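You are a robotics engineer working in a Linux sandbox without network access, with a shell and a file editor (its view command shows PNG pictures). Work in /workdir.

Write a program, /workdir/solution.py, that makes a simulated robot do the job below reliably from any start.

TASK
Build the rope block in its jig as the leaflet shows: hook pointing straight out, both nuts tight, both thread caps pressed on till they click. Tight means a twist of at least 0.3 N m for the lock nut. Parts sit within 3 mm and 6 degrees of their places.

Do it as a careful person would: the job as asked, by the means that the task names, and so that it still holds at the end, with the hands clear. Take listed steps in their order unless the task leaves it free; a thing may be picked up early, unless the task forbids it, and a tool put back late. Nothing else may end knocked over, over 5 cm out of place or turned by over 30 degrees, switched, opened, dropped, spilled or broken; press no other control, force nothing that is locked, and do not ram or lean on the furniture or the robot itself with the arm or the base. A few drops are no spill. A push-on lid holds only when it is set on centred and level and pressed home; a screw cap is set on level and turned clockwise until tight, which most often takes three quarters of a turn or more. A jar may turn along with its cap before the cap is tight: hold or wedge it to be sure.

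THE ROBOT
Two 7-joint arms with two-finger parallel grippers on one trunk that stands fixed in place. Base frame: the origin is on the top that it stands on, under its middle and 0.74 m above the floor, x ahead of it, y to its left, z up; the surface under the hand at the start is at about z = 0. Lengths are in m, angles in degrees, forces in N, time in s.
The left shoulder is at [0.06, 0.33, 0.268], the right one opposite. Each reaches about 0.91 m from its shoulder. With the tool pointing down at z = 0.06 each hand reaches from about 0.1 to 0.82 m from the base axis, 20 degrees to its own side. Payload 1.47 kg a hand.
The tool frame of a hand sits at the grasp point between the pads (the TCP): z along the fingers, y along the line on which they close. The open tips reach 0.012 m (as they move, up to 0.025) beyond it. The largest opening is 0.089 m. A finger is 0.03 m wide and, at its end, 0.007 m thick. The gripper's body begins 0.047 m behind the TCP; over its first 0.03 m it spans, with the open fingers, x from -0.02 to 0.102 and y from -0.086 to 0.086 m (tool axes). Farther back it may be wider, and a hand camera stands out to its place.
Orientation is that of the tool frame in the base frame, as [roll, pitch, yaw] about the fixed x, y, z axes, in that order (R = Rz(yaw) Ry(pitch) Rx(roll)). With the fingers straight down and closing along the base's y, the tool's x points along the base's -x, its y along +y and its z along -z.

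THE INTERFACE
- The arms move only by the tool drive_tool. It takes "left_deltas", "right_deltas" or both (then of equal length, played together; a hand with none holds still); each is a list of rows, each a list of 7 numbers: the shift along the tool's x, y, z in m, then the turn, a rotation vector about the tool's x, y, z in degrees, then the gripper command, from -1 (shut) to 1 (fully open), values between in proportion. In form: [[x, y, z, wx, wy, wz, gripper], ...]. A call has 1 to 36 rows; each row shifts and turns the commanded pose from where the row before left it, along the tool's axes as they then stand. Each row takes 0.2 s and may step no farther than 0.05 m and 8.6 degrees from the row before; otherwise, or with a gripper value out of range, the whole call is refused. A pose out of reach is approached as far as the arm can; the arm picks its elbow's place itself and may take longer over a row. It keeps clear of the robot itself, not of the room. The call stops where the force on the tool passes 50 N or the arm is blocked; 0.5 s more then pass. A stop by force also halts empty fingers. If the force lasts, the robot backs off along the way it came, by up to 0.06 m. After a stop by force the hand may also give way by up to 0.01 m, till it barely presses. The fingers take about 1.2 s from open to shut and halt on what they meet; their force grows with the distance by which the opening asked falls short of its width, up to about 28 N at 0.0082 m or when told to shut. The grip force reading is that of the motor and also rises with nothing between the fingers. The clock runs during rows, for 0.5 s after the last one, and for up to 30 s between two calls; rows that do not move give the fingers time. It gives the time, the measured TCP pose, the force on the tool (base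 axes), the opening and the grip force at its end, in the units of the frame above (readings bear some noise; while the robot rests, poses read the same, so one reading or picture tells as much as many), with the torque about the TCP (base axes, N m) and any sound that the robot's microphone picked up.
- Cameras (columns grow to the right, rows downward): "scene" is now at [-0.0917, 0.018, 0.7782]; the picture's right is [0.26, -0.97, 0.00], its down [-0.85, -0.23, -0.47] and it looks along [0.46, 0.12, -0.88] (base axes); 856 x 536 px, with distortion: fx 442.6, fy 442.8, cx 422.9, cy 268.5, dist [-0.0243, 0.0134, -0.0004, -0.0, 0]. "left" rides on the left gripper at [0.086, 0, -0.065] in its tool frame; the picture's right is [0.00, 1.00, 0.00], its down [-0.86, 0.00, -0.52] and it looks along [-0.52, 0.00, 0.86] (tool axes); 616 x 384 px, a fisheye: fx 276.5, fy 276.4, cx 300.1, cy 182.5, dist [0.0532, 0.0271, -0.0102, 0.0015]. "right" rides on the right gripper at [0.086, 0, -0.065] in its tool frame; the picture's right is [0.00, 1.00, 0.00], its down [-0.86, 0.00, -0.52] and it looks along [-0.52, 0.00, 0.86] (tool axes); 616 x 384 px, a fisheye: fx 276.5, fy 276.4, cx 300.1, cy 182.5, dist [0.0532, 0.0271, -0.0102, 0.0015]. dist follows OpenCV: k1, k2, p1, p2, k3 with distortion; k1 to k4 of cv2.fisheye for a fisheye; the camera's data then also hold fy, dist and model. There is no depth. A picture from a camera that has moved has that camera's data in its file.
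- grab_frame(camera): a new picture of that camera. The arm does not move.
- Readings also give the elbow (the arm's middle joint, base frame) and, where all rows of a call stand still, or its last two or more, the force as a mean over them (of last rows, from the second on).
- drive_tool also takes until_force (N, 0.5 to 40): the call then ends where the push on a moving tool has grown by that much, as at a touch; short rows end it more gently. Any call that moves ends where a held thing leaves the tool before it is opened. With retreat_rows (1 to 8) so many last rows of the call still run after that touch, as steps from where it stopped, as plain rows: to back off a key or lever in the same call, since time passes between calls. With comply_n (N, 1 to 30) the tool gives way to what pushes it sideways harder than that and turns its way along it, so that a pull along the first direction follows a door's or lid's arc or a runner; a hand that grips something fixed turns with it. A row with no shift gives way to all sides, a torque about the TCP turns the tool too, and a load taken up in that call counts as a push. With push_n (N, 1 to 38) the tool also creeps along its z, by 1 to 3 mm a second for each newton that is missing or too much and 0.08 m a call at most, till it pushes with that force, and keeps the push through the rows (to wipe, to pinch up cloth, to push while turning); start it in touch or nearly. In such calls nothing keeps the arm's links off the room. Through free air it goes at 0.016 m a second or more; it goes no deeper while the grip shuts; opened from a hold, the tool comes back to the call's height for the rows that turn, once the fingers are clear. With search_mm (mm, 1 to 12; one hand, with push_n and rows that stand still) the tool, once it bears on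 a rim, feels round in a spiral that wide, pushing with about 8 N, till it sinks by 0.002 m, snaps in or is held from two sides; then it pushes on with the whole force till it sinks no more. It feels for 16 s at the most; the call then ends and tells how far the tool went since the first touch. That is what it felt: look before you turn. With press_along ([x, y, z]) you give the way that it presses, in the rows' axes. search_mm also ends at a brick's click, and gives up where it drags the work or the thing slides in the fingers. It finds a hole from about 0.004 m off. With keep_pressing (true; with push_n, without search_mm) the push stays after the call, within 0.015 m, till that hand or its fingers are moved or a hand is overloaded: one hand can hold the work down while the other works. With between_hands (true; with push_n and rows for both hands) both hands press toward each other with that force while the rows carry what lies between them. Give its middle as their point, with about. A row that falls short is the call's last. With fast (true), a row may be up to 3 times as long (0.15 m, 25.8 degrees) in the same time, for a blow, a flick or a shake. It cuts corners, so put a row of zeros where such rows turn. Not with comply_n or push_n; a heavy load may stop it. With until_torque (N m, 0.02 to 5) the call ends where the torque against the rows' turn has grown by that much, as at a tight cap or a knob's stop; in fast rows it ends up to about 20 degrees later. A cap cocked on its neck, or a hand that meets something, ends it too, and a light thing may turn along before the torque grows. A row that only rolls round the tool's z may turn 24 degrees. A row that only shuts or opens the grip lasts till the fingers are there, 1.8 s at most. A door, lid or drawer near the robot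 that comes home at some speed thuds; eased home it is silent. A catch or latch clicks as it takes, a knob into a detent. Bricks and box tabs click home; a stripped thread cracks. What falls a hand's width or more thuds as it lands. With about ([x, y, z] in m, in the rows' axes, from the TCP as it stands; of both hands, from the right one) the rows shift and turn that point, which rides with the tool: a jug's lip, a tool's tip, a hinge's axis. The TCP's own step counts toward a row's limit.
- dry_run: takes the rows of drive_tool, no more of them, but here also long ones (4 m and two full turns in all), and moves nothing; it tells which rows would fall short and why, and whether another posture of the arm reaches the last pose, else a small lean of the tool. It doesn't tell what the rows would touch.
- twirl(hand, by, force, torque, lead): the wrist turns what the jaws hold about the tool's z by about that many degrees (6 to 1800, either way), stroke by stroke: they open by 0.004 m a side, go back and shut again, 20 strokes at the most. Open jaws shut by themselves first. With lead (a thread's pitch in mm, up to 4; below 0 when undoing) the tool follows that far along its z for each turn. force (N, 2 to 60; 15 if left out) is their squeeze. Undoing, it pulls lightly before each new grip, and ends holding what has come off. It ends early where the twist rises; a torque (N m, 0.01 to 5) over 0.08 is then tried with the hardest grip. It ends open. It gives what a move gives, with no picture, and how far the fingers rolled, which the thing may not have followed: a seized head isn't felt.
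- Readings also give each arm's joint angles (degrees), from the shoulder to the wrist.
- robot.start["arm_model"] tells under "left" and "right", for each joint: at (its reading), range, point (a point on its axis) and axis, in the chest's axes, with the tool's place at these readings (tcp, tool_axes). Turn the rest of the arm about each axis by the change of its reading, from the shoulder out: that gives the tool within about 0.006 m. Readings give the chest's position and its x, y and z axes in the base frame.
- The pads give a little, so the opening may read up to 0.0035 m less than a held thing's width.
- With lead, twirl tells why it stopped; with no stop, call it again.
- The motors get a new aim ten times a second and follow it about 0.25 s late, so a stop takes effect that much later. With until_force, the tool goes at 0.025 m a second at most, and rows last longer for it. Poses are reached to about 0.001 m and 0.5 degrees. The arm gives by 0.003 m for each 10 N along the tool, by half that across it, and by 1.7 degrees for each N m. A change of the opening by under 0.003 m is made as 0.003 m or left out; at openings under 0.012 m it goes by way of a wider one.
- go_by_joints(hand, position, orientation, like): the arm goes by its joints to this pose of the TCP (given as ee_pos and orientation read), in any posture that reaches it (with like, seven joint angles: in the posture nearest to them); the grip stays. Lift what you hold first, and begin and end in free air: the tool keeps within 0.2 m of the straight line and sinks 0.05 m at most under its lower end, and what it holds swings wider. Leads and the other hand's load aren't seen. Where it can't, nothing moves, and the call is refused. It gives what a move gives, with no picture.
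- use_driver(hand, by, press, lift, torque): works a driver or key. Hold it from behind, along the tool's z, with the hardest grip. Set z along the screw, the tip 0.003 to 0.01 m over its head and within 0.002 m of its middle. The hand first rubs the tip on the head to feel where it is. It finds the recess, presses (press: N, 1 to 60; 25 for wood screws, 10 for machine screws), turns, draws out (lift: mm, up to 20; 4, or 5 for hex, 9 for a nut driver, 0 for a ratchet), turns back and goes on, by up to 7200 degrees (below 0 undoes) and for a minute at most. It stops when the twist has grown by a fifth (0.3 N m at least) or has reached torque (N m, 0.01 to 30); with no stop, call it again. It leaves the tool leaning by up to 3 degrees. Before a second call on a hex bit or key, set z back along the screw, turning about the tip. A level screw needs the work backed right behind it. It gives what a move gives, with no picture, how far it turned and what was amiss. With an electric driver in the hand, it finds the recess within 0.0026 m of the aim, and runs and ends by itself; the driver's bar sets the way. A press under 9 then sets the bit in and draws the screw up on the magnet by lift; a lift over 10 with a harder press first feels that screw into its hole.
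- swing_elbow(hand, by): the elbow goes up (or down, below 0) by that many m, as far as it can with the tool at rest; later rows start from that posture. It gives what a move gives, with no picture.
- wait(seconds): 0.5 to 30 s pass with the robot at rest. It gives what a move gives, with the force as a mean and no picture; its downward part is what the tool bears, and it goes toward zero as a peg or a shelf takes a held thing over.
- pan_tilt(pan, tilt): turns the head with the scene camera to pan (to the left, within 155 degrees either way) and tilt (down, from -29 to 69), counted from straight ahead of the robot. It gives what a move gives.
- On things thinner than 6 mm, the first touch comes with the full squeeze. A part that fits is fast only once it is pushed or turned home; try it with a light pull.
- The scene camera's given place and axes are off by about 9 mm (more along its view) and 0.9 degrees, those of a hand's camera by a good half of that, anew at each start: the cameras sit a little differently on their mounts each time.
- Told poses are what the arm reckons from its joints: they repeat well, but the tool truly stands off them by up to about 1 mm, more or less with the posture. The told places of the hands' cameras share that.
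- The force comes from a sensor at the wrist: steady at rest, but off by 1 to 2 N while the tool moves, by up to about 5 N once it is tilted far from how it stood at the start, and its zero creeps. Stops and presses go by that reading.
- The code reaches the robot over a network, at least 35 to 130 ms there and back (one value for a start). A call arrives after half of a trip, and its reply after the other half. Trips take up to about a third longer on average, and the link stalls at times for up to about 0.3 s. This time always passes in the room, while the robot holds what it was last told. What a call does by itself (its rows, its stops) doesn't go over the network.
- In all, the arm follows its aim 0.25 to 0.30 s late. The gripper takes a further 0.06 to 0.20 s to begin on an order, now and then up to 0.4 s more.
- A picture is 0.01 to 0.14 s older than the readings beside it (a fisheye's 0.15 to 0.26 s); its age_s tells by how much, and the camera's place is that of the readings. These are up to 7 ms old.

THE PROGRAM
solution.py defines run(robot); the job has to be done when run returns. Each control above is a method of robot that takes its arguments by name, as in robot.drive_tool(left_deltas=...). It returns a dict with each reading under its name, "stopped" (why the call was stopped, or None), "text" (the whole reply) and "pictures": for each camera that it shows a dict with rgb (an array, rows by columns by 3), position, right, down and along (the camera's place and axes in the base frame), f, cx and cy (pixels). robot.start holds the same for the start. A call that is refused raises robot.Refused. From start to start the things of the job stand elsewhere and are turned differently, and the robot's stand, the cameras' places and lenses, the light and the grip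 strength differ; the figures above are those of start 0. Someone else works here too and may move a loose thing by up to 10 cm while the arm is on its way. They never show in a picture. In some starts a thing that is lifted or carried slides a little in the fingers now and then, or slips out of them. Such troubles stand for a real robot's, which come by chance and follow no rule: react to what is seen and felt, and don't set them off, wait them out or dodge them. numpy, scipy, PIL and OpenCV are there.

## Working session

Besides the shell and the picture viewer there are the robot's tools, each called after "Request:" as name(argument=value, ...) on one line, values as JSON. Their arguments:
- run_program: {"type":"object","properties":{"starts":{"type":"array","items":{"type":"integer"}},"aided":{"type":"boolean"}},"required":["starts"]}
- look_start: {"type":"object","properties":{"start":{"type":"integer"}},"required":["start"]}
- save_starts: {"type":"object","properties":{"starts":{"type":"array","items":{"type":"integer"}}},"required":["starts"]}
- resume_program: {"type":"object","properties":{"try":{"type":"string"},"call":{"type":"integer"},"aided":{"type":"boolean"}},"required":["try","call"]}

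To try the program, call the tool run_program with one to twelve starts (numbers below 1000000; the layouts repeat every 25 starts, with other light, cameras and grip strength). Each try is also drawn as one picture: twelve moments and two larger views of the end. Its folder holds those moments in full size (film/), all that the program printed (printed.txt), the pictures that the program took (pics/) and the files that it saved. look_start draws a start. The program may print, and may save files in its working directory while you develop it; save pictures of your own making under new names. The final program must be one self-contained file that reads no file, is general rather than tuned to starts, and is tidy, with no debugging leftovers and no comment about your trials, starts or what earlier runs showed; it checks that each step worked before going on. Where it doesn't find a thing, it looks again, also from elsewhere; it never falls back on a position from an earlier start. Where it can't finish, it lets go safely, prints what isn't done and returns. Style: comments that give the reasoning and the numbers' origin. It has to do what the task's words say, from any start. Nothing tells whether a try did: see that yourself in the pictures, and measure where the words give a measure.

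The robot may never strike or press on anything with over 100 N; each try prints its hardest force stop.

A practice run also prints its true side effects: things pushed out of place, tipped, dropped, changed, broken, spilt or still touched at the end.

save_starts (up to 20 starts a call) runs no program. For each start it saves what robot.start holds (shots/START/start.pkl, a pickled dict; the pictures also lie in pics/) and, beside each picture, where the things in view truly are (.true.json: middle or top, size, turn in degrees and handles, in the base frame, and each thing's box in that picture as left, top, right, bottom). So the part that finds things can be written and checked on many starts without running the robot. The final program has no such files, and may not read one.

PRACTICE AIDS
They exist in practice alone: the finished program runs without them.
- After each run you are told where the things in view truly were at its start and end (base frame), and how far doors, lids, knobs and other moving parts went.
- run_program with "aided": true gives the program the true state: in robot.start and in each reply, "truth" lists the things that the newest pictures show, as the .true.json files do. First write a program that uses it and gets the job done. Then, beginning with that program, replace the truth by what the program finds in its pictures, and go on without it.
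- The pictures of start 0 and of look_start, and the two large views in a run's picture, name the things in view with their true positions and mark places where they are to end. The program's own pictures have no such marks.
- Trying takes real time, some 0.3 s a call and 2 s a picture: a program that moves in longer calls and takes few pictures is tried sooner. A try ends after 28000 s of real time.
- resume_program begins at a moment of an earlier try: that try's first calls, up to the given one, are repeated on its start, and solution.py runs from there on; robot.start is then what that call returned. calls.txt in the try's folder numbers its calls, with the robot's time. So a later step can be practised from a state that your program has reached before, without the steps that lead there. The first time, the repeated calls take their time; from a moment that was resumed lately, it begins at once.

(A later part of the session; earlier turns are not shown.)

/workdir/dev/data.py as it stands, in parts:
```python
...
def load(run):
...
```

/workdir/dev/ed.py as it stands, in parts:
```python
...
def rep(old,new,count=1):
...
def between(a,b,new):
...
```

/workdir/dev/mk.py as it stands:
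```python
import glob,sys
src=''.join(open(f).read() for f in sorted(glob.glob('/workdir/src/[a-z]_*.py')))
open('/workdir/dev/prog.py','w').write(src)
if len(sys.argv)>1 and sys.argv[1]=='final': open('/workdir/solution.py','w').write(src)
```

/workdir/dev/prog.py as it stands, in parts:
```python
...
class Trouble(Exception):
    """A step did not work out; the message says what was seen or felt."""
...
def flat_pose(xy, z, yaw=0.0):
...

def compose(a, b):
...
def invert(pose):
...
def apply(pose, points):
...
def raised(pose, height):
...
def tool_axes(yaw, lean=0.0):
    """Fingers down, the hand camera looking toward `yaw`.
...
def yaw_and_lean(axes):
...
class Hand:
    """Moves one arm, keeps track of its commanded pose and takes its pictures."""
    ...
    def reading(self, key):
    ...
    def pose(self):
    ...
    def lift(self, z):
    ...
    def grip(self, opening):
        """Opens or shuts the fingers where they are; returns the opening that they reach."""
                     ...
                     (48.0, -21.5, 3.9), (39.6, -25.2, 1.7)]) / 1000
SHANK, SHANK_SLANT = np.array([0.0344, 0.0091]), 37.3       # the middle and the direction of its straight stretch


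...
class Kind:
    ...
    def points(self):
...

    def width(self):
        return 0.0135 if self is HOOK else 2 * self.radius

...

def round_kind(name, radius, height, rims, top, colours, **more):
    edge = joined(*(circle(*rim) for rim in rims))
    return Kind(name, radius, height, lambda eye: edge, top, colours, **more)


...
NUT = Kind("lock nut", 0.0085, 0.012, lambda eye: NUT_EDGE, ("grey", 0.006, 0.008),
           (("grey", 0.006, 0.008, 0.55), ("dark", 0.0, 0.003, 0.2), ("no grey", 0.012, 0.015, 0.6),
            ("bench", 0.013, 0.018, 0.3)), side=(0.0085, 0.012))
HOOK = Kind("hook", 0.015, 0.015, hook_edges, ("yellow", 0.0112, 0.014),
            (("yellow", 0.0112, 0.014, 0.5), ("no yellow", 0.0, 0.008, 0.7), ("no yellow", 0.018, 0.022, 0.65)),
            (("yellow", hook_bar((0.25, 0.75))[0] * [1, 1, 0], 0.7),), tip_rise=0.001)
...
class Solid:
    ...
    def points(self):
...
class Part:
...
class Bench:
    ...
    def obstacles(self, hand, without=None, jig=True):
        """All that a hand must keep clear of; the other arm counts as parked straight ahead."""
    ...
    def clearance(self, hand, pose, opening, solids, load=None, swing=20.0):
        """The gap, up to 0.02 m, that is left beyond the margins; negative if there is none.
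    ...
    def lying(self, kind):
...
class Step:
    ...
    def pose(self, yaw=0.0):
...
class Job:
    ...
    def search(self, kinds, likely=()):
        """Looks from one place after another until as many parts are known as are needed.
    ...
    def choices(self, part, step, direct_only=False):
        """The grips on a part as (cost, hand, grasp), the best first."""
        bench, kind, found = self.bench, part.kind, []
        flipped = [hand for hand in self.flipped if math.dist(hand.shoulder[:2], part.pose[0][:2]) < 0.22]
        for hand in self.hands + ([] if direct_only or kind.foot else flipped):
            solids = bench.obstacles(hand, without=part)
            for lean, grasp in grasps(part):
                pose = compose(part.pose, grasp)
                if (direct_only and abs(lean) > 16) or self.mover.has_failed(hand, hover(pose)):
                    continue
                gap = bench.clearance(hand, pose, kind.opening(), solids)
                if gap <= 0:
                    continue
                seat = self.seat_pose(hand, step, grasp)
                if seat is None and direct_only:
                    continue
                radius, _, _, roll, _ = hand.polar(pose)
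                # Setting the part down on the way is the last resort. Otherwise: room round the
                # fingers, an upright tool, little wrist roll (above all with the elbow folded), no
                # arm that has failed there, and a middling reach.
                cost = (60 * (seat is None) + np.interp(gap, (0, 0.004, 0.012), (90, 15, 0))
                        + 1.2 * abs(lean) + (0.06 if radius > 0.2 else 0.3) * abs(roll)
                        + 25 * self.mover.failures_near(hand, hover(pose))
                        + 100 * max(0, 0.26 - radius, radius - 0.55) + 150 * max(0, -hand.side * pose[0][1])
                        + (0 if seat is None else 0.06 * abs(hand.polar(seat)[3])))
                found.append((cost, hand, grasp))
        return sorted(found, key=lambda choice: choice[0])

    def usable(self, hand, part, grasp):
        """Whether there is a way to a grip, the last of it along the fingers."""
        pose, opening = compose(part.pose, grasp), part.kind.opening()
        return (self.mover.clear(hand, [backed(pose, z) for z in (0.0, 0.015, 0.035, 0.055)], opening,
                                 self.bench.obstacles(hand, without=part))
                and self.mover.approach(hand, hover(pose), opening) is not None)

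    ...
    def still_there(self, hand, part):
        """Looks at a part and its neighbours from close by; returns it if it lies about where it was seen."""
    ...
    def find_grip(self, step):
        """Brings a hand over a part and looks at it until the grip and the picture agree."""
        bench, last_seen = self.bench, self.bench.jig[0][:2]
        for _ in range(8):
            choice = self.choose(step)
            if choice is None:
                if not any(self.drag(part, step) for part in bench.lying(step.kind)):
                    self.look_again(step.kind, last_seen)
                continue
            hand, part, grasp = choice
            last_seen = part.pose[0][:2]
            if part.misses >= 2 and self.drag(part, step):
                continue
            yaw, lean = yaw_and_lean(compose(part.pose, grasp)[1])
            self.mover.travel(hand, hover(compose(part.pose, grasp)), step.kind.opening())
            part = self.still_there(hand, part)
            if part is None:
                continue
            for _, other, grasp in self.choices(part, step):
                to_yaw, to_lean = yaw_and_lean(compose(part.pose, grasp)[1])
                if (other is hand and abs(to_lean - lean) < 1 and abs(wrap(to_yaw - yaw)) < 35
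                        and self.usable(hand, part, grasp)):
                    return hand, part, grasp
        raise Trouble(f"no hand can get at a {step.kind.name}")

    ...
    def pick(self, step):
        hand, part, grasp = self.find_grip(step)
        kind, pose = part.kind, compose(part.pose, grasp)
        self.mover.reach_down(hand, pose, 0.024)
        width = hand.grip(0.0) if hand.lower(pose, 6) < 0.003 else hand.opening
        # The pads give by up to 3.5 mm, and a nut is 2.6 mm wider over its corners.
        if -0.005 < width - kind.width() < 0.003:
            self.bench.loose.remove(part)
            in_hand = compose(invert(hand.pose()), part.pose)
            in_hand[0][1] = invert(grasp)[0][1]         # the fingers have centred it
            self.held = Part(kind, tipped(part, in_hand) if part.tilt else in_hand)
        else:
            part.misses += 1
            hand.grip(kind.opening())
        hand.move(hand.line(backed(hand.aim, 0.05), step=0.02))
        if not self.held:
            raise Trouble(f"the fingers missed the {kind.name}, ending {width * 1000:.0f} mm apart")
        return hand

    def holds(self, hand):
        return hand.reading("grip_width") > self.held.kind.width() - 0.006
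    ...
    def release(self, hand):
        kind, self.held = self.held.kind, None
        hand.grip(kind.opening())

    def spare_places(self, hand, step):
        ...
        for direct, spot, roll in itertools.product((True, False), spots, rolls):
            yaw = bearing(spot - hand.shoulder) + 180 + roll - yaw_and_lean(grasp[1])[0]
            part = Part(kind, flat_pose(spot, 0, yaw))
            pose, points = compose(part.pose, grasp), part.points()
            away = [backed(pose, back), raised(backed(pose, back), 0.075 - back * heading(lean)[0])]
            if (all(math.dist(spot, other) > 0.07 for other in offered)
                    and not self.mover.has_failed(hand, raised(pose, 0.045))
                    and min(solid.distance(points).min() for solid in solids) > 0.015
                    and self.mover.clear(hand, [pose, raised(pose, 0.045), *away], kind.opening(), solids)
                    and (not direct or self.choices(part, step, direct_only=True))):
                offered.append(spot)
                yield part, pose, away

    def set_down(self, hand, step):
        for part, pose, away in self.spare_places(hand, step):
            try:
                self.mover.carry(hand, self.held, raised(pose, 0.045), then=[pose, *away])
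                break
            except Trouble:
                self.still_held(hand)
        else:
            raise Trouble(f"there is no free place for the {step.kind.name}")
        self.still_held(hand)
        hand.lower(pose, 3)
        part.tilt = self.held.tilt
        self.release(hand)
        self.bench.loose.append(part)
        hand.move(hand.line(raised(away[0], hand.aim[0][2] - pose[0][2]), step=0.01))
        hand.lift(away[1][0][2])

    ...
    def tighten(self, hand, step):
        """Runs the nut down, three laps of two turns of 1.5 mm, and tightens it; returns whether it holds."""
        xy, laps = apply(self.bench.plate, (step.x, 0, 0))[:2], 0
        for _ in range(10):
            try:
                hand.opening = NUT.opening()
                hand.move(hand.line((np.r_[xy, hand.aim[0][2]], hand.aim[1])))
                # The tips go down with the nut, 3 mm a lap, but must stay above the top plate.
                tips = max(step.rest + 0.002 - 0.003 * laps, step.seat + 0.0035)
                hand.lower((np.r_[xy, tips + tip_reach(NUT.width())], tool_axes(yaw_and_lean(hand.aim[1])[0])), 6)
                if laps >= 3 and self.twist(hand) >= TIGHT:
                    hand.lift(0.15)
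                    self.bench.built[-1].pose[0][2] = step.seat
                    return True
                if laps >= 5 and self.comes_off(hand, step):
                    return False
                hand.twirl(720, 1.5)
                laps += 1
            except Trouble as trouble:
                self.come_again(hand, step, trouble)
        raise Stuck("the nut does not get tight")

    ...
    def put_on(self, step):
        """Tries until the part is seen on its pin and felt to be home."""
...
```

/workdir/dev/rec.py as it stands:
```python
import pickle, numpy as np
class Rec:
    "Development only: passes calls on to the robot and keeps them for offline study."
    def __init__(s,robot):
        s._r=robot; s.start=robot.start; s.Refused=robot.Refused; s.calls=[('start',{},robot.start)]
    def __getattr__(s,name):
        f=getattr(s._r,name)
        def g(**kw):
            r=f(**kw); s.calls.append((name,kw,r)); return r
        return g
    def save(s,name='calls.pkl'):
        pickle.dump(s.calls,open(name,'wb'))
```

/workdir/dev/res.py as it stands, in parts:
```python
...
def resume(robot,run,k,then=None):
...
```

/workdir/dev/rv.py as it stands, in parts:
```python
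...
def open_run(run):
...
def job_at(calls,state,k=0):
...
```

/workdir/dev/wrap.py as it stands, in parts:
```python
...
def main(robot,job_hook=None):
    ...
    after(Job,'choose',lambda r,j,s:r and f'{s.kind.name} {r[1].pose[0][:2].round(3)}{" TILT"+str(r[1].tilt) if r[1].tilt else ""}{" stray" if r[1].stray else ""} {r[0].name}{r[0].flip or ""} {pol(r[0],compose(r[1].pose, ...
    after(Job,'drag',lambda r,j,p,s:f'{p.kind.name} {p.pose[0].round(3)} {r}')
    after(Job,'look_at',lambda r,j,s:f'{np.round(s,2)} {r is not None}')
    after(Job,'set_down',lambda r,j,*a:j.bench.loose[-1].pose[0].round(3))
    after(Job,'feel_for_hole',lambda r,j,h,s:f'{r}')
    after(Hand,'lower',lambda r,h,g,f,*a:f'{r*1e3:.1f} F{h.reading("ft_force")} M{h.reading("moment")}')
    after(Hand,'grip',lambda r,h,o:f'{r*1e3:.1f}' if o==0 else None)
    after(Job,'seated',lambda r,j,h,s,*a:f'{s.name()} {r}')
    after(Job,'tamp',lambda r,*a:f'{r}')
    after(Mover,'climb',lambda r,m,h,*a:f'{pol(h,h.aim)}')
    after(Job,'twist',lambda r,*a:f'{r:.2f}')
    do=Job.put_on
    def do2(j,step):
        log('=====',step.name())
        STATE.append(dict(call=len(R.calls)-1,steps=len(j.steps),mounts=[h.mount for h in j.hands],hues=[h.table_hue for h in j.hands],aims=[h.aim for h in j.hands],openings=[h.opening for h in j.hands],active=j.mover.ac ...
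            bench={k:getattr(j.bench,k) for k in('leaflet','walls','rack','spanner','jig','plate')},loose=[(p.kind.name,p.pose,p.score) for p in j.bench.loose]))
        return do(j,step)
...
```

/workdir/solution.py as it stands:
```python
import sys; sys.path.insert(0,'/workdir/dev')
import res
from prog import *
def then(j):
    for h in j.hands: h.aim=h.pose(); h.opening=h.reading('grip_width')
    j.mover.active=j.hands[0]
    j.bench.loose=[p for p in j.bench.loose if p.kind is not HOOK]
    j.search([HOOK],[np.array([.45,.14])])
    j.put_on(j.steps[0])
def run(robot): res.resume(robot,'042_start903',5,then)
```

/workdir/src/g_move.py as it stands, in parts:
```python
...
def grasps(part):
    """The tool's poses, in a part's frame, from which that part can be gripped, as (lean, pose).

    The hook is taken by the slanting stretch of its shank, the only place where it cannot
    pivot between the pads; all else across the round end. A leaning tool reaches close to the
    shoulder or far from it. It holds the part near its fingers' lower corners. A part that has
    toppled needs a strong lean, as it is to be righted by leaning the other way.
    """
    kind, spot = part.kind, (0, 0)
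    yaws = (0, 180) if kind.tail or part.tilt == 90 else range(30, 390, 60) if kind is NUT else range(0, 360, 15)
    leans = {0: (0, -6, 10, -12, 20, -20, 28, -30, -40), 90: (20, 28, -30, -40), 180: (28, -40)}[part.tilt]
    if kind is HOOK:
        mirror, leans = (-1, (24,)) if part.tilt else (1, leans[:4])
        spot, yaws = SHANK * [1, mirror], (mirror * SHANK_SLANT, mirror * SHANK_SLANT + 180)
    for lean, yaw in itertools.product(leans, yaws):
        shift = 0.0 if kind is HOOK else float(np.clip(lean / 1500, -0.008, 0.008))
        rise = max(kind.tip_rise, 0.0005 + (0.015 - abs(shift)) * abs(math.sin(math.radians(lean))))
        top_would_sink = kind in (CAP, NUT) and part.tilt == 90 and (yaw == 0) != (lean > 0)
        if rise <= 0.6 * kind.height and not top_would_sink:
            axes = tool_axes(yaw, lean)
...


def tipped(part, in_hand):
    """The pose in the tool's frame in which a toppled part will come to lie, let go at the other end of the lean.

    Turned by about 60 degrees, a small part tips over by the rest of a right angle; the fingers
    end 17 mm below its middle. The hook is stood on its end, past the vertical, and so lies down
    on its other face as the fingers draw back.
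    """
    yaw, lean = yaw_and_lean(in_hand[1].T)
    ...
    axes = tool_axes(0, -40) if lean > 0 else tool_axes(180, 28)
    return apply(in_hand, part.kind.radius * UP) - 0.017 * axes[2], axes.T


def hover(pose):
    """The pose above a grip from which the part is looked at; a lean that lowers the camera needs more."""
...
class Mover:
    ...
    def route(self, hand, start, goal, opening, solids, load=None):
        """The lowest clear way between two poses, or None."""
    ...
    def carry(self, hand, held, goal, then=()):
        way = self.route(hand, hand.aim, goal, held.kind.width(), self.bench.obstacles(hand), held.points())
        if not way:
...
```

View /workdir/runs/043_start903/film.png

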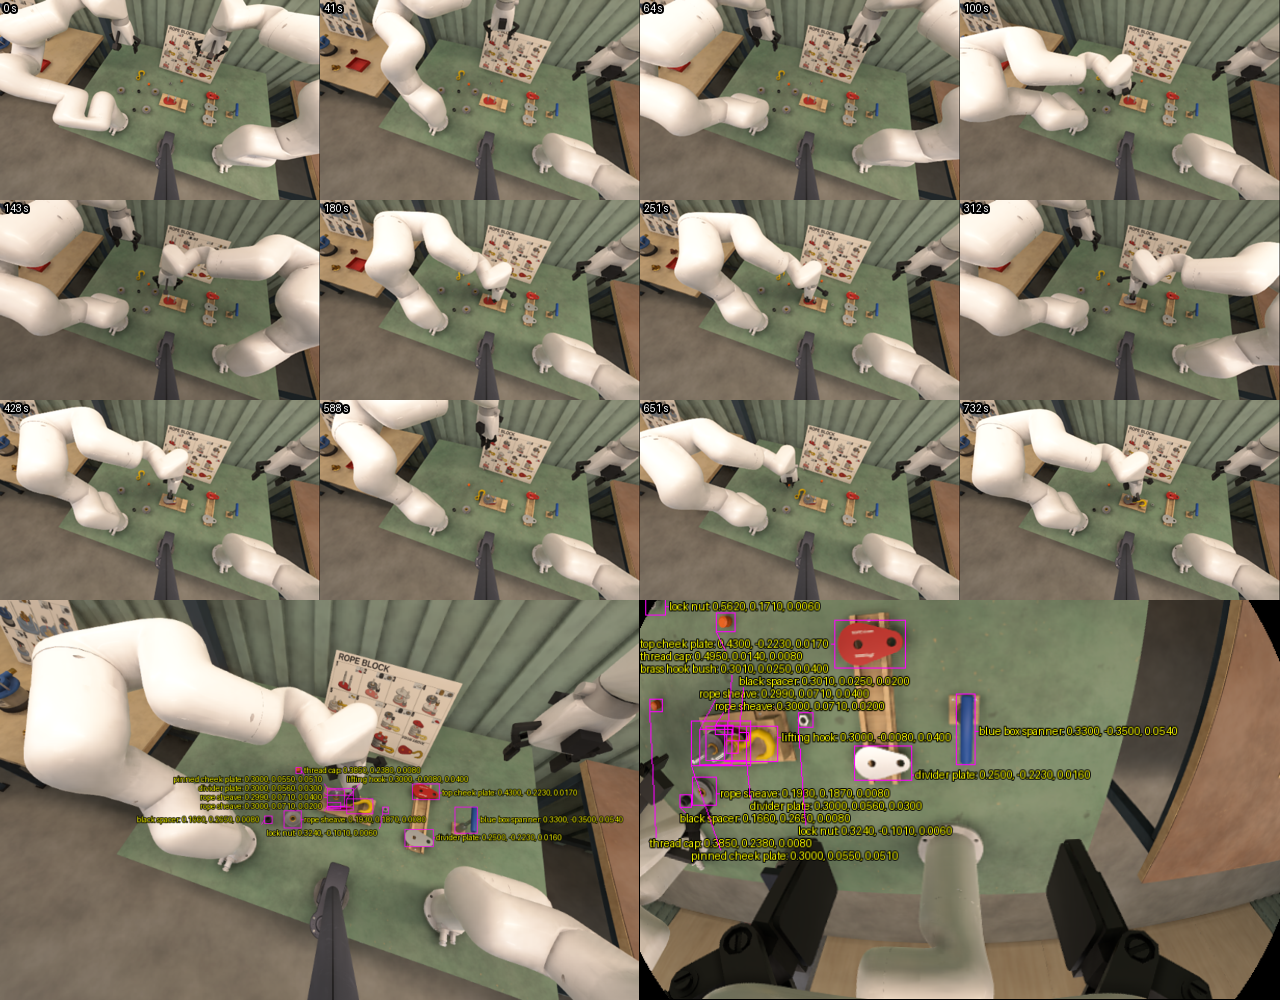

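```bash
cd /workdir; cat > /tmp/e6.py <<'EOF'
import sys; sys.path.insert(0,'/workdir/dev')
from ed import *
between('''    def width(self):
        return 0.0135''','''

def round_kind''','''    def width(self, tilt=0):
        """Between the fingers; they take the hook by its shank, or by its eye to turn it over."""
        return 0.0135 if self is HOOK and not tilt else 2 * self.radius

    def opening(self, tilt=0):
        """The hook's eye and tip leave little room beside its shank."""
        return self.width(tilt) + (0.008 if self is HOOK and not tilt else 0.014)
''')
rep('''SHANK, SHANK_SLANT = np.array([0.0344, 0.0091]), 37.3       # the middle and the direction of its straight stretch
''','')
between('''    if kind is HOOK:
        mirror, leans''','''        rise = max(''','''    if kind is HOOK:
        spot, yaws, leans = ((0, 0), (0,), (20, 10)) if part.tilt else ((0.0344, 0.0091), (37.3, 217.3), leans[:4])
    for lean, yaw in itertools.product(leans, yaws):
        shift = 0.0 if any(spot) else float(np.clip(lean / 1500, -0.008, 0.008))
''')
between('''    end 17 mm below its middle. The hook is stood''','''    return apply(in_hand, part.kind.radius''','''    end 17 mm below its middle. The hook is stood on its bend, 82 mm from the eye and past the
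    vertical, and so lies down on its other face.
    """
    if part.kind is HOOK:
        return invert((np.array([0.042, 0, 0.072]), tool_axes(180, -85)))
    axes = tool_axes(0, -40) if yaw_and_lean(in_hand[1].T)[1] > 0 else tool_axes(180, 28)
''')
rep('''                gap = bench.clearance(hand, pose, kind.opening(), solids)''','''                gap = bench.clearance(hand, pose, kind.opening(part.tilt), solids)''')
rep('''        pose, opening = compose(part.pose, grasp), part.kind.opening()''','''        pose, opening = compose(part.pose, grasp), part.kind.opening(part.tilt)''')
rep('''hover(compose(part.pose, grasp)), step.kind.opening())
            part = self.still_there(hand, part)
''','''hover(compose(part.pose, grasp)), part.kind.opening(part.tilt))
            part = self.still_there(hand, part)
''')
rep('''        if -0.005 < width - kind.width() < 0.003:''','''        if -0.005 < width - kind.width(part.tilt) < 0.003:''')
rep('''tipped(part, in_hand) if part.tilt else in_hand)''','''tipped(part, in_hand) if part.tilt else in_hand, tilt=part.tilt)''')
rep('''            part.misses += 1
            hand.grip(kind.opening())
''','''            part.misses += 1
            hand.grip(kind.opening(part.tilt))
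''')
rep('''        kind, pose = part.kind, compose(part.pose, grasp)
        self.mover.reach_down''','''        kind, pose = part.kind, compose(part.pose, grasp)
        hand.opening = kind.opening(part.tilt)
        self.mover.reach_down''')
rep('''            raise Trouble(f"the fingers missed the {kind.name}, ending {width * 1000:.0f} mm apart")
''','''            raise Trouble(f"the fingers missed the {kind.name}, ending {width * 1000:.0f} mm apart")
        if kind is HOOK and part.tilt:      # its bend is about to swing down
            hand.lift(0.13)
''')
rep('''        kind, self.held = self.held.kind, None
        hand.grip(kind.opening())''','''        part, self.held = self.held, None
        hand.grip(part.kind.opening(part.tilt))''')
rep('''[pose, raised(pose, 0.045), *away], kind.opening(), solids)''','''[pose, raised(pose, 0.045), *away], kind.opening(self.held.tilt), solids)''')
rep('''        way = self.route(hand, hand.aim, goal, held.kind.width(), self.bench.obstacles(hand), held.points())''','''        way = self.route(hand, hand.aim, goal, held.kind.width(held.tilt), self.bench.obstacles(hand), held.points())''')
rep('''        part.tilt = self.held.tilt
''','''        part.tilt = self.held.tilt          # until a picture tells otherwise
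''')
EOF
python3 /tmp/e6.py && python3 dev/mk.py; sed -n 1,60p src/g_move.py
cat > /tmp/hk.py <<'EOF'
import pickle,sys,glob
d=sorted(glob.glob('/workdir/runs/*'))[-1]; name=sys.argv[1]; N=int(sys.argv[2])
calls=pickle.load(open(d+'/calls.pkl','rb'))
print(open(d+'/log.txt').read()[:5000])
for i,(n,k,r) in enumerate(calls):
    t=[x for x in r.get('truth',[]) if name in x['name']]
    if n=='grab_frame' and t: print(i,[{k:v for k,v in x.items() if k in('centre','yaw','tilt')} for x in t])
    if 'left_joint angles' in r and n in('drive_tool',) and 20<i<N: print(i,r['left_ee_pos'],r['left_orientation'],r['left_joint angles'],r['left_grip_width'],r.get('heard'))
EOF
```

```text
# --------------------------------------------------------------------------
# Ways and grips
# --------------------------------------------------------------------------

def grasps(part):
    """The tool's poses, in a part's frame, from which that part can be gripped, as (lean, pose).

    The hook is taken by the slanting stretch of its shank, the only place where it cannot
    pivot between the pads; all else across the round end. A leaning tool reaches close to the
    shoulder or far from it. It holds the part near its fingers' lower corners. A part that has
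    toppled needs a strong lean, as it is to be righted by leaning the other way.
    """
    kind, spot = part.kind, (0, 0)
    yaws = (0, 180) if kind.tail or part.tilt == 90 else range(30, 390, 60) if kind is NUT else range(0, 360, 15)
    leans = {0: (0, -6, 10, -12, 20, -20, 28, -30, -40), 90: (20, 28, -30, -40), 180: (28, -40)}[part.tilt]
    if kind is HOOK:
        spot, yaws, leans = ((0, 0), (0,), (20, 10)) if part.tilt else ((0.0344, 0.0091), (37.3, 217.3), leans[:4])
    for lean, yaw in itertools.product(leans, yaws):
        shift = 0.0 if any(spot) else float(np.clip(lean / 1500, -0.008, 0.008))
        rise = max(kind.tip_rise, 0.0005 + (0.015 - abs(shift)) * abs(math.sin(math.radians(lean))))
        top_would_sink = kind in (CAP, NUT) and part.tilt == 90 and (yaw == 0) != (lean > 0)
        if rise <= 0.6 * kind.height and not top_would_sink:
            axes = tool_axes(yaw, lean)
            yield lean, (np.array([*spot, rise]) - axes @ [shift, 0, tip_reach(kind.width())], axes)


def tipped(part, in_hand):
    """The pose in the tool's frame in which a toppled part will come to lie, let go at the other end of the lean.

    Turned by about 60 degrees, a small part tips over by the rest of a right angle; the fingers
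    end 17 mm below its middle. The hook is stood on its bend, 82 mm from the eye and past the
    vertical, and so lies down on its other face.
    """
    if part.kind is HOOK:
        return invert((np.array([0.042, 0, 0.072]), tool_axes(180, -85)))
    axes = tool_axes(0, -40) if yaw_and_lean(in_hand[1].T)[1] > 0 else tool_axes(180, 28)
    return apply(in_hand, part.kind.radius * UP) - 0.017 * axes[2], axes.T


def hover(pose):
    """The pose above a grip from which the part is looked at; a lean that lowers the camera needs more."""
    return raised(pose, 0.075 + 0.002 * max(0, yaw_and_lean(pose[1])[1]))


class Mover:
    """Plans and makes the moves. One arm works at a time while the other is parked."""

    def __init__(self, bench):
        self.bench = bench
        self.active = None
        self.failed = []        # (hand, pose) that the robot could not reach

    def has_failed(self, hand, pose):
        return any(hand is h and math.dist(pose[0], p[0]) < 0.02 and np.trace(pose[1].T @ p[1]) > 2.98
                   for h, p in self.failed)

    def failures_near(self, hand, pose):
        """How often the arm has failed with its wrist about there."""
```

Request:
resume_program(try="042_start903", call=360, aided=true)

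```text
start 903: the program ran to its end; ended at 646 s after 77 calls; force stops 0; side effects: none; picture: runs/044_start903/film.png
truly, at the start (base frame, m): rope sheave middle [0.193, 0.187, 0.008], turned -73.0 degrees; rope sheave middle [0.342, 0.174, 0.008], turned -49.0 degrees; rope sheave middle [0.276, 0.413, 0.008], turned 90.0 degrees; divider plate middle [0.25, -0.223, 0.016], turned -90.0 degrees; black spacer middle [0.31, 0.289, 0.008], turned 28.0 degrees; divider plate middle [0.34, -0.223, 0.016], turned -90.0 degrees; black spacer middle [0.166, 0.265, 0.008], turned 38.0 degrees; top cheek plate middle [0.43, -0.223, 0.017], turned -90.0 degrees; brass hook bush middle [0.149, 0.414, 0.008], turned 71.0 degrees; lifting hook middle [0.45, 0.333, 0.008], turned -7.0 degrees; lock nut middle [0.447, 0.09, 0.006], turned 1.0 degrees; thread cap middle [0.495, 0.014, 0.008], turned 124.0 degrees; lock nut middle [0.324, -0.101, 0.006], turned 53.0 degrees; thread cap middle [0.391, 0.241, 0.008], turned 93.0 degrees; block leaflet middle [0.654, 0.003, 0.133], turned -95.0 degrees; pinned cheek plate middle [0.3, 0.054, 0.051], turned -90.0 degrees
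truly, at the end (base frame, m): rope sheave middle [0.193, 0.187, 0.008], turned -73.0 degrees; rope sheave middle [0.3, 0.071, 0.02], turned -111.0 degrees; rope sheave middle [0.3, 0.071, 0.04], turned -13.0 degrees; divider plate middle [0.25, -0.223, 0.016], turned -90.0 degrees; black spacer middle [0.301, 0.025, 0.02], turned -46.0 degrees; divider plate middle [0.3, 0.056, 0.03], turned -88.0 degrees; black spacer middle [0.166, 0.265, 0.008], turned 38.0 degrees; top cheek plate middle [0.43, -0.223, 0.017], turned -90.0 degrees; brass hook bush middle [0.301, 0.026, 0.04], turned -23.0 degrees; lifting hook middle [0.301, -0.008, 0.04], turned -94.0 degrees; lock nut middle [0.562, 0.171, 0.006], turned 139.0 degrees; thread cap middle [0.495, 0.014, 0.008], turned 124.0 degrees; lock nut middle [0.324, -0.101, 0.006], turned 53.0 degrees; thread cap middle [0.385, 0.238, 0.008], turned 97.0 degrees; pinned cheek plate middle [0.3, 0.055, 0.051], turned -88.0 degrees; block leaflet middle [0.654, 0.003, 0.133], turned -95.0 degrees
```

```bash
python3 /tmp/hk.py lifting 40 | cut -c1-170
```

```text
[7 534s] look_at [0.45 0.14] True
[7 534s] ===== hook on the hook pin at 32 mm
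[7 534s] choose hook [0.452 0.141] left [47, -26, 3, 19, -6]
[14 542s]    fit measure [ 0.13 -0.44] -3.8 q 0.74
[14 542s]    fit measure [ 0.07 -0.49] -2.6 q 0.96
[14 542s] choose hook [0.452 0.141] TILT180 right [61, 50, 3, 83, 10]
[22 556s]    fit measure [ 1.   -0.26] -1.2 q 0.76
[22 556s]    fit measure [ 1.03 -0.26] 0.0 q 0.93
[25 562s] lower 0.6 F[0.7, 0.6, 0.0] M[-0.08, 0.09, -0.04]
[26 564s] grip 29.9
[31 573s] lower 0.6 F[0.5, 0.1, -1.4] M[-0.12, -0.05, 0.08]
[34 578s] set_down [ 0.44 -0.12  0.  ]
[34 578s] choose hook [ 0.44 -0.12] TILT180 right [43, 29, 3, -90, 10]
[41 590s]    fit measure [ 0.46 -0.22] -0.2 q 0.98
[41 590s]    fit measure [14.18 -5.96] -0.8 q 0.38
[41 590s]    fit measure [11.58 -9.98] 3.0 q 0.35
[48 600s] look_at [ 0.44 -0.12] True
[48 600s] choose hook [ 0.44 -0.09] right [44, 37, 3, -48, 0]
[55 609s]    fit measure [0.26 1.16] -1.7 q 0.96
[58 613s] lower 0.5 F[0.7, 0.4, 0.4] M[-0.05, 0.1, -0.01]
[59 614s] grip 14.0
[68 624s]    fit measure_held [-0.23  0.27] -0.1 q 0.87
[68 624s]    fit measure_pins [ 0.48 -0.17] 0.2 q 0.81
[72 640s] lower -0.1 F[0.9, 0.1, -1.6] M[-0.01, 0.12, -0.01]
[77 646s]    fit measure_pins [0.27 0.04] -0.3 q 0.84
[77 646s] seated hook on the hook pin at 32 mm True
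cpu 6

7 [{'centre': [0.475, 0.114, 0.008], 'yaw': -46.0, 'tilt': 180}]
14 [{'centre': [0.475, 0.114, 0.008], 'yaw': -46.0, 'tilt': 180}]
22 [{'centre': [0.475, 0.114, 0.008], 'yaw': -46.0, 'tilt': 180}]
24 [0.3602, 0.3286, 0.3503] [-180.0, 0.1, -0.2] [-0.1, -34.3, 0.2, 127.6, 0.2, 86.8, -0.1] 0.0216 None
25 [0.3602, 0.3286, 0.3503] [-180.0, 0.1, -0.2] [-0.1, -34.3, 0.2, 127.6, 0.2, 86.8, -0.1] 0.0216 None
26 [0.3602, 0.3286, 0.3503] [-180.0, 0.1, -0.2] [-0.1, -34.3, 0.2, 127.6, 0.2, 86.8, -0.1] 0.0216 None
27 [0.3602, 0.3286, 0.3503] [-180.0, 0.2, -0.2] [-0.1, -34.2, 0.2, 127.6, 0.2, 86.8, -0.1] 0.0216 None
28 [0.3602, 0.3286, 0.3503] [-180.0, 0.2, -0.2] [-0.1, -34.2, 0.2, 127.6, 0.2, 86.8, -0.1] 0.0216 None
30 [0.36, 0.3288, 0.3503] [-180.0, 0.1, -0.2] [-0.1, -34.3, 0.2, 127.6, 0.1, 86.8, -0.1] 0.0216 None
31 [0.36, 0.3289, 0.3502] [-180.0, 0.1, -0.2] [-0.1, -34.3, 0.2, 127.6, 0.1, 86.8, -0.1] 0.0216 None
32 [0.36, 0.3288, 0.3502] [-180.0, 0.1, -0.2] [-0.1, -34.3, 0.2, 127.6, 0.1, 86.8, -0.1] 0.0216 None
33 [0.36, 0.3288, 0.3503] [-180.0, 0.1, -0.2] [-0.1, -34.3, 0.2, 127.6, 0.1, 86.8, -0.1] 0.0216 None
34 [0.3601, 0.3288, 0.3502] [-180.0, 0.2, -0.2] [-0.1, -34.3, 0.2, 127.6, 0.1, 86.8, -0.1] 0.0216 None
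36 [0.36, 0.3289, 0.3503] [-180.0, 0.1, -0.2] [-0.1, -34.3, 0.2, 127.6, 0.1, 86.8, -0.1] 0.0216 None
39 [0.36, 0.3289, 0.3503] [-180.0, 0.1, -0.2] [-0.1, -34.3, 0.2, 127.6, 0.1, 86.8, -0.1] 0.0216 None
41 [{'centre': [0.417, -0.065, 0.008], 'yaw': 129.0, 'tilt': 0}]
48 [{'centre': [0.417, -0.065, 0.008], 'yaw': 129.0, 'tilt': 0}]
55 [{'centre': [0.417, -0.065, 0.008], 'yaw': 129.0, 'tilt': 0}]
64 [{'centre': [0.367, 0.002, 0.142], 'yaw': -94.0, 'tilt': 0}]
68 [{'centre': [0.268, -0.066, 0.141], 'yaw': -94.0, 'tilt': 0}]
77 [{'centre': [0.301, -0.008, 0.04], 'yaw': -94.0, 'tilt': 0}]
```

```bash
cd /workdir; cat > /tmp/e7.py <<'EOF'
import sys; sys.path.insert(0,'/workdir/dev')
from ed import *
rep("np.array([0.042, 0, 0.072])","np.array([0.025, 0, 0.071])")
rep("((0, 0), (0,), (20, 10)) if part.tilt","((0, 0), (0,), (18, 26)) if part.tilt")
rep('''        for hand in self.hands + ([] if direct_only or kind.foot else flipped):
''','''        # A flipped wrist would meet the table when the hook is turned over.
        for hand in self.hands + ([] if direct_only or kind.foot or kind is HOOK and part.tilt else flipped):
''')
EOF
python3 /tmp/e7.py && python3 dev/mk.py
cat > solution.py <<'EOF'
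import sys; sys.path.insert(0,'/workdir/dev')
import res, prog
from prog import *
def then(j):
    for h in j.hands: h.aim=h.pose(); h.opening=h.reading('grip_width')
    j.mover.active=j.hands[0]
    j.bench.loose=[p for p in j.bench.loose if p.kind is not HOOK]
    j.search([HOOK],[np.array([.45,.14])])
    while j.steps:
        if j.steps[0].kind is NUT:
            for p in j.bench.lying(NUT): p.tilt=180
        j.put_on(j.steps[0]); j.steps.pop(0)
def run(robot): res.resume(robot,'042_start903',5,then)
EOF
sed -i "s|    after(Job,'tamp',lambda r,\*a:f'{r}')|&\n    after(Job,'comes_off',lambda r,*a:f'{r}')|" dev/wrap.py
```

```text
(no output)
```

Request:
resume_program(try="042_start903", call=360, aided=true)

```text
start 903: the program ran to its end; ended at 1597 s after 542 calls; force stops 0; side effects: none; picture: runs/045_start903/film.png
truly, at the start (base frame, m): rope sheave middle [0.193, 0.187, 0.008], turned -73.0 degrees; rope sheave middle [0.342, 0.174, 0.008], turned -49.0 degrees; rope sheave middle [0.276, 0.413, 0.008], turned 90.0 degrees; divider plate middle [0.25, -0.223, 0.016], turned -90.0 degrees; black spacer middle [0.31, 0.289, 0.008], turned 28.0 degrees; divider plate middle [0.34, -0.223, 0.016], turned -90.0 degrees; black spacer middle [0.166, 0.265, 0.008], turned 38.0 degrees; top cheek plate middle [0.43, -0.223, 0.017], turned -90.0 degrees; brass hook bush middle [0.149, 0.414, 0.008], turned 71.0 degrees; lifting hook middle [0.45, 0.333, 0.008], turned -7.0 degrees; lock nut middle [0.447, 0.09, 0.006], turned 1.0 degrees; thread cap middle [0.495, 0.014, 0.008], turned 124.0 degrees; lock nut middle [0.324, -0.101, 0.006], turned 53.0 degrees; thread cap middle [0.391, 0.241, 0.008], turned 93.0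 degrees; block leaflet middle [0.654, 0.003, 0.133], turned -95.0 degrees; pinned cheek plate middle [0.3, 0.054, 0.051], turned -90.0 degrees
truly, at the end (base frame, m): rope sheave middle [0.301, 0.07, 0.06], turned -121.0 degrees; rope sheave middle [0.301, 0.07, 0.02], turned -116.0 degrees; rope sheave middle [0.301, 0.07, 0.04], turned -18.0 degrees; divider plate middle [0.3, 0.055, 0.05], turned -93.0 degrees; black spacer middle [0.299, 0.024, 0.02], turned -51.0 degrees; divider plate middle [0.3, 0.055, 0.03], turned -93.0 degrees; black spacer middle [0.298, 0.025, 0.06], turned -26.0 degrees; top cheek plate middle [0.3, 0.054, 0.071], turned -94.0 degrees; lifting hook middle [0.3, -0.009, 0.04], turned -91.0 degrees; lock nut middle [0.298, 0.024, 0.08], turned -21.0 degrees; thread cap middle [0.301, 0.07, 0.096], turned 91.0 degrees; lock nut middle [0.301, 0.07, 0.081], turned -116.0 degrees; thread cap middle [0.298, 0.024, 0.096], turned 15.0 degrees; pinned cheek plate middle [0.3, 0.054, 0.051], turned -93.0 degrees; blue box spanner middle [0.33, -0.35, 0.054], turned 0.0 degrees; block leaflet middle [0.654, 0.003, 0.133], turned -95.0 degrees
```

```bash
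cd /workdir; d=$(ls -d runs/* | tail -1); sed -n '1,22p' $d/log.txt | cut -c1-140; sed -n '/===== lock nut/,$p' $d/log.txt | grep -v "fit measure_" | cut -c1-140 | head -120; python3 /tmp/hk.py nut 0 | grep "^[0-9]* \[{" | cut -c1-170 | awk '{k=$0; sub(/^[0-9]* /,"",k); if(k!=p)print; p=k}' | tail -50
```

```text
[7 533s] look_at [0.45 0.14] True
[7 533s] ===== hook on the hook pin at 32 mm
[7 533s] choose hook [0.453 0.141] left [47, -26, 3, 19, -6]
[14 541s]    fit measure [-0.41 -0.46] -4.0 q 0.75
[14 541s]    fit measure [-0.49 -0.53] -2.6 q 0.96
[18 546s]    fit measure [0.13 0.24] -1.4 q 0.77
[18 546s]    fit measure [0.07 0.21] -0.0 q 0.97
[21 551s] lower 12.6 F[0.0, 0.3, 1.0] M[-0.01, 0.06, 0.01]
[23 558s] drag hook [0.487 0.201 0.   ] True
[23 558s] choose hook [0.487 0.201] TILT180 left [45, -17, 3, 150, 18]
[31 569s]    fit measure [ 3.49 -6.77] -9.8 q 0.75
[31 569s]    fit measure [ 3.54 -6.79] -8.4 q 0.89
[34 574s] lower -0.3 F[-0.4, 0.0, -0.1] M[-0.02, -0.08, 0.02]
[35 576s] grip 29.9
[40 586s] lower 0.4 F[0.9, -0.8, -1.1] M[-0.2, 0.04, 0.18]
[43 591s] set_down [0.47 0.24 0.  ]
[43 591s] choose hook [0.47 0.24] TILT180 left [42, -12, 3, -90, 18]
[50 602s]    fit measure [-4.75 -3.45] 0.0 q 1.0
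[50 602s]    fit measure [ 1.9  -7.08] 8.6 q 0.92
[50 602s] choose hook [0.477 0.24 ] left [41, -8, 3, 131, 0]
[57 615s]    fit measure [-0.74 -0.15] -0.1 q 0.99
[60 619s] lower -0.0 F[0.4, 0.2, 0.3] M[-0.02, 0.07, 0.01]
[228 872s] ===== lock nut on the main pin at 75 mm
[228 872s] choose lock nut [ 0.325 -0.099] TILT180 right [35, 40, 3, -70, 28]
[235 881s]    fit measure [-1.26 -2.1 ] -8.5 q 1.0
[238 886s] lower 0.1 F[0.8, 0.4, 0.7] M[-0.06, 0.07, 0.07]
[239 888s] grip 16.9
[243 896s] lower 0.7 F[1.0, 0.5, 0.1] M[-0.06, 0.14, 0.04]
[246 900s] set_down [0.47 0.09 0.  ]
[254 910s] look_at [0.44 0.06] True
[258 913s] look_at [0.38 0.  ] True
[265 921s] look_at [0.6 0. ] True
[272 928s] look_at [0.38 0.22] True
[279 934s] look_at [0.6  0.22] True
[279 934s] choose lock nut [0.465 0.094] stray left [47, -30, 3, 0, 0]
[286 943s]    fit measure [ 1.16 -0.49] -0.0 q 0.97
[286 943s]    fit measure [ 7.68 -3.74] -0.5 q 0.61
[286 943s]    fit measure [ 1.12 -0.93] 47.0 q 0.95
[286 943s] choose lock nut [0.466 0.093] TILT90 stray left [47, -30, 3, -103, 20]
[293 952s]    fit measure [-0.09  0.19] 0.0 q 1.0
[293 952s]    fit measure [ 1.94 -0.1 ] -9.1 q 0.44
[293 952s]    fit measure [ 0.39 -0.34] 0.1 q 0.79
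[296 957s] lower -0.3 F[0.2, -0.8, 0.2] M[0.1, 0.04, 0.05]
[297 958s] grip 19.5
[301 967s] lower -0.2 F[-0.9, -0.6, 0.0] M[0.06, -0.08, 0.11]
[304 971s] set_down [ 0.47 -0.06  0.  ]
[304 971s] choose lock nut [ 0.47 -0.06] TILT90 right [49, 33, 3, 104, -30]
[312 983s]    fit measure [ 0.31 -1.02] 0.0 q 0.98
[312 983s]    fit measure [10.02  4.43] 12.4 q 1.0
[315 988s] lower -0.1 F[0.8, 0.5, 0.4] M[-0.08, 0.11, 0.09]
[316 990s] grip 16.9
[320 997s] lower 1.3 F[0.9, 0.4, 0.3] M[-0.05, 0.16, 0.03]
[323 1001s] set_down [ 0.47 -0.06  0.  ]
[323 1001s] choose lock nut [ 0.47 -0.06] right [49, 33, 3, 0, 0]
[327 1005s]    fit measure [-0.11 -0.01] 0.0 q 0.99
[327 1005s]    fit measure [0.05 0.13] -0.5 q 1.0
[330 1009s] lower 0.6 F[0.8, -0.1, 0.9] M[0.04, 0.12, 0.0]
[331 1010s] grip 16.9
[343 1025s] lower 1.1 F[1.1, 0.0, 0.6] M[0.02, 0.17, 0.0]
[348 1030s] seated lock nut on the main pin at 75 mm True
[350 1034s] lower 1.1 F[1.3, 0.0, 0.7] M[0.02, 0.2, 0.01]
[353 1078s] lower 0.1 F[0.9, 0.2, 0.6] M[-0.02, 0.15, 0.0]
[356 1130s] lower 0.8 F[0.9, 0.2, 0.7] M[-0.01, 0.15, 0.01]
[359 1201s] lower 0.0 F[0.9, 0.0, 0.9] M[0.01, 0.13, 0.0]
[361 1205s] grip 17.7
[368 1212s] twist 0.41
[369 1213s] ===== lock nut on the hook pin at 75 mm
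[377 1226s]    fit measure [ 2.21 -0.69] 19.1 q 1.0
[380 1231s] lower 12.7 F[0.6, 0.3, 1.1] M[-0.01, 0.07, 0.04]
[383 1238s] drag lock nut [0.49  0.173 0.   ] True
[383 1238s] choose lock nut [0.49  0.173] TILT180 left [46, -21, 3, -69, 28]
[387 1242s]    fit measure [-3.5 14.5] 20.0 q 0.0
[387 1242s]    fit measure [-3. 13.] 15.0 q 0.0
[394 1251s] look_at [0.49 0.17] True
[398 1254s] look_at [0.38 0.22] True
[405 1262s] look_at [0.6  0.22] True
[412 1274s]    fit measure [ 1.73 -0.42] 15.0 q 1.0
[415 1279s] lower 12.9 F[0.3, -0.1, 0.4] M[0.01, 0.04, 0.04]
[418 1286s] drag lock nut [0.525 0.233 0.   ] True
[418 1286s] choose lock nut [0.525 0.233] left [47, -12, 3, 42, 0]
[425 1297s]    fit measure [ 3.34 -3.29] 17.7 q 1.0
[428 1302s] lower -0.8 F[0.1, 0.0, 0.0] M[-0.01, 0.03, 0.01]
[429 1303s] grip 16.9
[441 1320s] lower 0.1 F[1.2, 0.2, -0.4] M[0.03, -0.01, 0.01]
[446 1326s] seated lock nut on the hook pin at 75 mm True
[448 1330s] lower -0.1 F[-0.2, -0.2, -0.1] M[0.02, -0.01, 0.02]
[451 1382s] lower 0.0 F[-0.1, -0.1, -0.2] M[0.0, -0.01, 0.01]
[454 1434s] lower 0.3 F[-0.1, 0.1, 0.1] M[-0.03, -0.02, 0.01]
[457 1485s] lower -0.1 F[-0.2, -0.2, -0.4] M[0.03, -0.04, 0.02]
[459 1490s] grip 19.2
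[477 1506s] twist 0.37
[478 1507s] ===== thread cap on the main pin at 88 mm
[478 1507s] choose thread cap [0.495 0.014] left [54, -36, 3, -24, 0]
[485 1518s]    fit measure [0.13 0.98] 0.0 q 1.0
[488 1522s] lower -0.3 F[-0.4, -0.1, -0.1] M[0.0, -0.05, 0.01]
[489 1524s] grip 17.9
[501 1538s] lower -0.1 F[-0.2, 0.0, 0.3] M[-0.02, -0.06, 0.03]
[506 1544s] seated thread cap on the main pin at 88 mm True
[507 1546s] grip 0.0
[510 1553s] ===== thread cap on the hook pin at 88 mm
[510 1553s] choose thread cap [0.398 0.238] left [35, -15, 3, 0, 0]
[517 1562s]    fit measure [-12.75   0.75] -0.0 q 1.0
[520 1567s] lower 0.8 F[-0.2, 0.0, 0.1] M[-0.01, -0.04, 0.02]
[521 1568s] grip 17.7
[533 1583s] lower 0.9 F[0.0, -0.1, -0.2] M[0.05, -0.07, 0.02]
[538 1588s] seated thread cap on the hook pin at 88 mm True
[539 1590s] grip 0.0
#351 twirl 720.0 None 
#354 twirl 720.0 None 
#357 twirl 668.0 None the twist at the wrist rose to the torque asked for
#449 twirl 720.0 None 
#452 twirl 720.0 None 
#455 twirl 720.0 None 
#509 drive_tool None snap stopped in row 21 (left hand): the force on the tool changed by as much as 
#541 drive_tool None snap stopped in row 23 (left hand): the force on the tool changed by as much as 
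cpu 29
7 [{'centre': [0.562, 0.171, 0.006], 'yaw': 139.0, 'tilt': 0}, {'centre': [0.324, -0.101, 0.006], 'yaw': 53.0, 'tilt': 0}]
254 [{'centre': [0.562, 0.171, 0.006], 'yaw': 139.0, 'tilt': 0}, {'centre': [0.467, 0.093, 0.009], 'yaw': 136.0, 'tilt': 90}]
312 [{'centre': [0.562, 0.171, 0.006], 'yaw': 139.0, 'tilt': 0}, {'centre': [0.46, -0.056, 0.006], 'yaw': -91.0, 'tilt': 0}]
327 [{'centre': [0.562, 0.171, 0.006], 'yaw': 139.0, 'tilt': 0}, {'centre': [0.47, -0.06, 0.006], 'yaw': -177.0, 'tilt': 0}]
336 [{'centre': [0.562, 0.171, 0.006], 'yaw': 139.0, 'tilt': 0}, {'centre': [0.36, 0.043, 0.142], 'yaw': -118.0, 'tilt': 0}]
340 [{'centre': [0.562, 0.171, 0.006], 'yaw': 139.0, 'tilt': 0}, {'centre': [0.241, 0.039, 0.142], 'yaw': -118.0, 'tilt': 0}]
348 [{'centre': [0.562, 0.171, 0.006], 'yaw': 139.0, 'tilt': 0}, {'centre': [0.3, 0.071, 0.09], 'yaw': -119.0, 'tilt': 0}]
377 [{'centre': [0.562, 0.171, 0.006], 'yaw': 139.0, 'tilt': 0}, {'centre': [0.301, 0.07, 0.081], 'yaw': -116.0, 'tilt': 0}]
387 [{'centre': [0.562, 0.171, 0.006], 'yaw': 134.0, 'tilt': 0}, {'centre': [0.301, 0.07, 0.081], 'yaw': -116.0, 'tilt': 0}]
425 [{'centre': [0.529, 0.229, 0.006], 'yaw': 138.0, 'tilt': 0}, {'centre': [0.301, 0.07, 0.081], 'yaw': -116.0, 'tilt': 0}]
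434 [{'centre': [0.36, 0.056, 0.141], 'yaw': 2.0, 'tilt': 0}, {'centre': [0.301, 0.07, 0.081], 'yaw': -116.0, 'tilt': 0}]
438 [{'centre': [0.24, 0.053, 0.141], 'yaw': 2.0, 'tilt': 0}, {'centre': [0.301, 0.07, 0.081], 'yaw': -116.0, 'tilt': 0}]
446 [{'centre': [0.298, 0.025, 0.089], 'yaw': -8.0, 'tilt': 0}, {'centre': [0.301, 0.07, 0.081], 'yaw': -116.0, 'tilt': 0}]
485 [{'centre': [0.298, 0.025, 0.08], 'yaw': -21.0, 'tilt': 0}, {'centre': [0.301, 0.071, 0.081], 'yaw': -116.0, 'tilt': 0}]
```

```bash
cd /workdir; cat > /tmp/e8.py <<'EOF'
import sys; sys.path.insert(0,'/workdir/dev')
from ed import *
rep('''        part.tilt = self.held.tilt          # until a picture tells otherwise
''','''        if part.kind is NUT and self.held.tilt == 180:      # no picture would tell
            part.tilt = 180
''')
rep("if laps >= 5 and self.comes_off","if laps >= 4 and self.comes_off")
EOF
python3 /tmp/e8.py && python3 dev/mk.py; wc -l runs/045_start903/calls.txt; sed -n '586,592p' runs/045_start903/calls.txt | cut -c1-150; python3 - <<'EOF'
import pickle
f,s=pickle.load(open('/workdir/runs/045_start903/fits.pkl','rb'))
for k,x in enumerate(s): print(k,x['call'],x['steps'],x['active'],[(n,p[0][:2].round(3).tolist()) for n,p,_ in x['loose']])
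EOF
```

```text
902 runs/045_start903/calls.txt
586 870.4 s drive_tool
587 871.5 s wait
588 871.6 s grab_frame
589 871.8 s dry_run
590 874.0 s drive_tool
591 876.9 s go_by_joints
592 876.9 s dry_runTraceback (most recent call last):
  File "<stdin>", line 2, in <module>
ModuleNotFoundError: No module named 'prog'
```

```bash
cd /workdir; cat > solution.py <<'EOF'
import sys; sys.path.insert(0,'/workdir/dev')
import res, prog
from rv import *
def then(j):
    d,calls,fits,state=open_run('045_start903'); st=state[5]
    k=job_at(calls,state,5)
    j.steps,j.bench.built,j.bench.plate=k.steps,k.bench.built,k.bench.plate
    j.bench.loose=[p for p in k.bench.loose if p.kind is not NUT]+[Part(NUT,flat_pose((.324,-.101),0,53),2.0,tilt=180),Part(NUT,flat_pose((.562,.171),0,19),-3.0)]
    for h in j.hands: h.aim=h.pose(); h.opening=h.reading('grip_width')
    j.mover.active=next(h for h in j.hands if h.name==st['active'])
    def tw(h,by,lead,f=Hand.twirl): return f(h,90,lead)
    n=[0]; co=Job.comes_off
    def c2(j,*a):
        r=co(j,*a); n[0]+=r; return r
    Job.comes_off=c2; T=Hand.twirl
    Hand.twirl=lambda h,by,lead: T(h,by if n[0] else 200,lead)
    j.put_on(j.steps[0])
def run(robot): res.resume(robot,'042_start903',5,then)
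EOF
cd dev; python3 - <<'EOF'
from rv import *
d,calls,fits,s=open_run('045_start903')
for k,x in enumerate(s): print(k,x['call'],x['steps'],x['active'],[(n,p[0][:2].round(3).tolist()) for n,p,_ in x['loose']])
EOF
```

```text
0 7 9 left [('divider plate', [0.249, -0.205]), ('top plate', [0.43, -0.206]), ('spacer', [0.169, 0.262]), ('sheave', [0.192, 0.188]), ('lock nut', [0.325, -0.099]), ('thread cap', [0.494, 0.015]), ('thread cap', [0.389, 0.242]), ('hook', [0.453, 0.141])]
1 84 8 left [('divider plate', [0.249, -0.205]), ('top plate', [0.43, -0.206]), ('spacer', [0.169, 0.262]), ('sheave', [0.192, 0.188]), ('lock nut', [0.325, -0.099]), ('thread cap', [0.494, 0.015]), ('thread cap', [0.385, 0.239])]
2 114 7 right [('top plate', [0.43, -0.206]), ('spacer', [0.169, 0.262]), ('sheave', [0.192, 0.188]), ('lock nut', [0.325, -0.099]), ('thread cap', [0.494, 0.015]), ('thread cap', [0.385, 0.239])]
3 165 6 left [('top plate', [0.43, -0.206]), ('sheave', [0.193, 0.187]), ('lock nut', [0.325, -0.099]), ('thread cap', [0.494, 0.015]), ('thread cap', [0.385, 0.239])]
4 194 5 left [('top plate', [0.43, -0.206]), ('lock nut', [0.325, -0.099]), ('thread cap', [0.494, 0.015]), ('thread cap', [0.385, 0.239])]
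5 228 4 right [('lock nut', [0.325, -0.099]), ('thread cap', [0.494, 0.015]), ('thread cap', [0.385, 0.239])]
6 369 3 right [('thread cap', [0.495, 0.014]), ('thread cap', [0.385, 0.239]), ('lock nut', [0.56, 0.173])]
7 478 2 left [('thread cap', [0.495, 0.014]), ('thread cap', [0.398, 0.238])]
8 510 1 left [('thread cap', [0.398, 0.238])]
```

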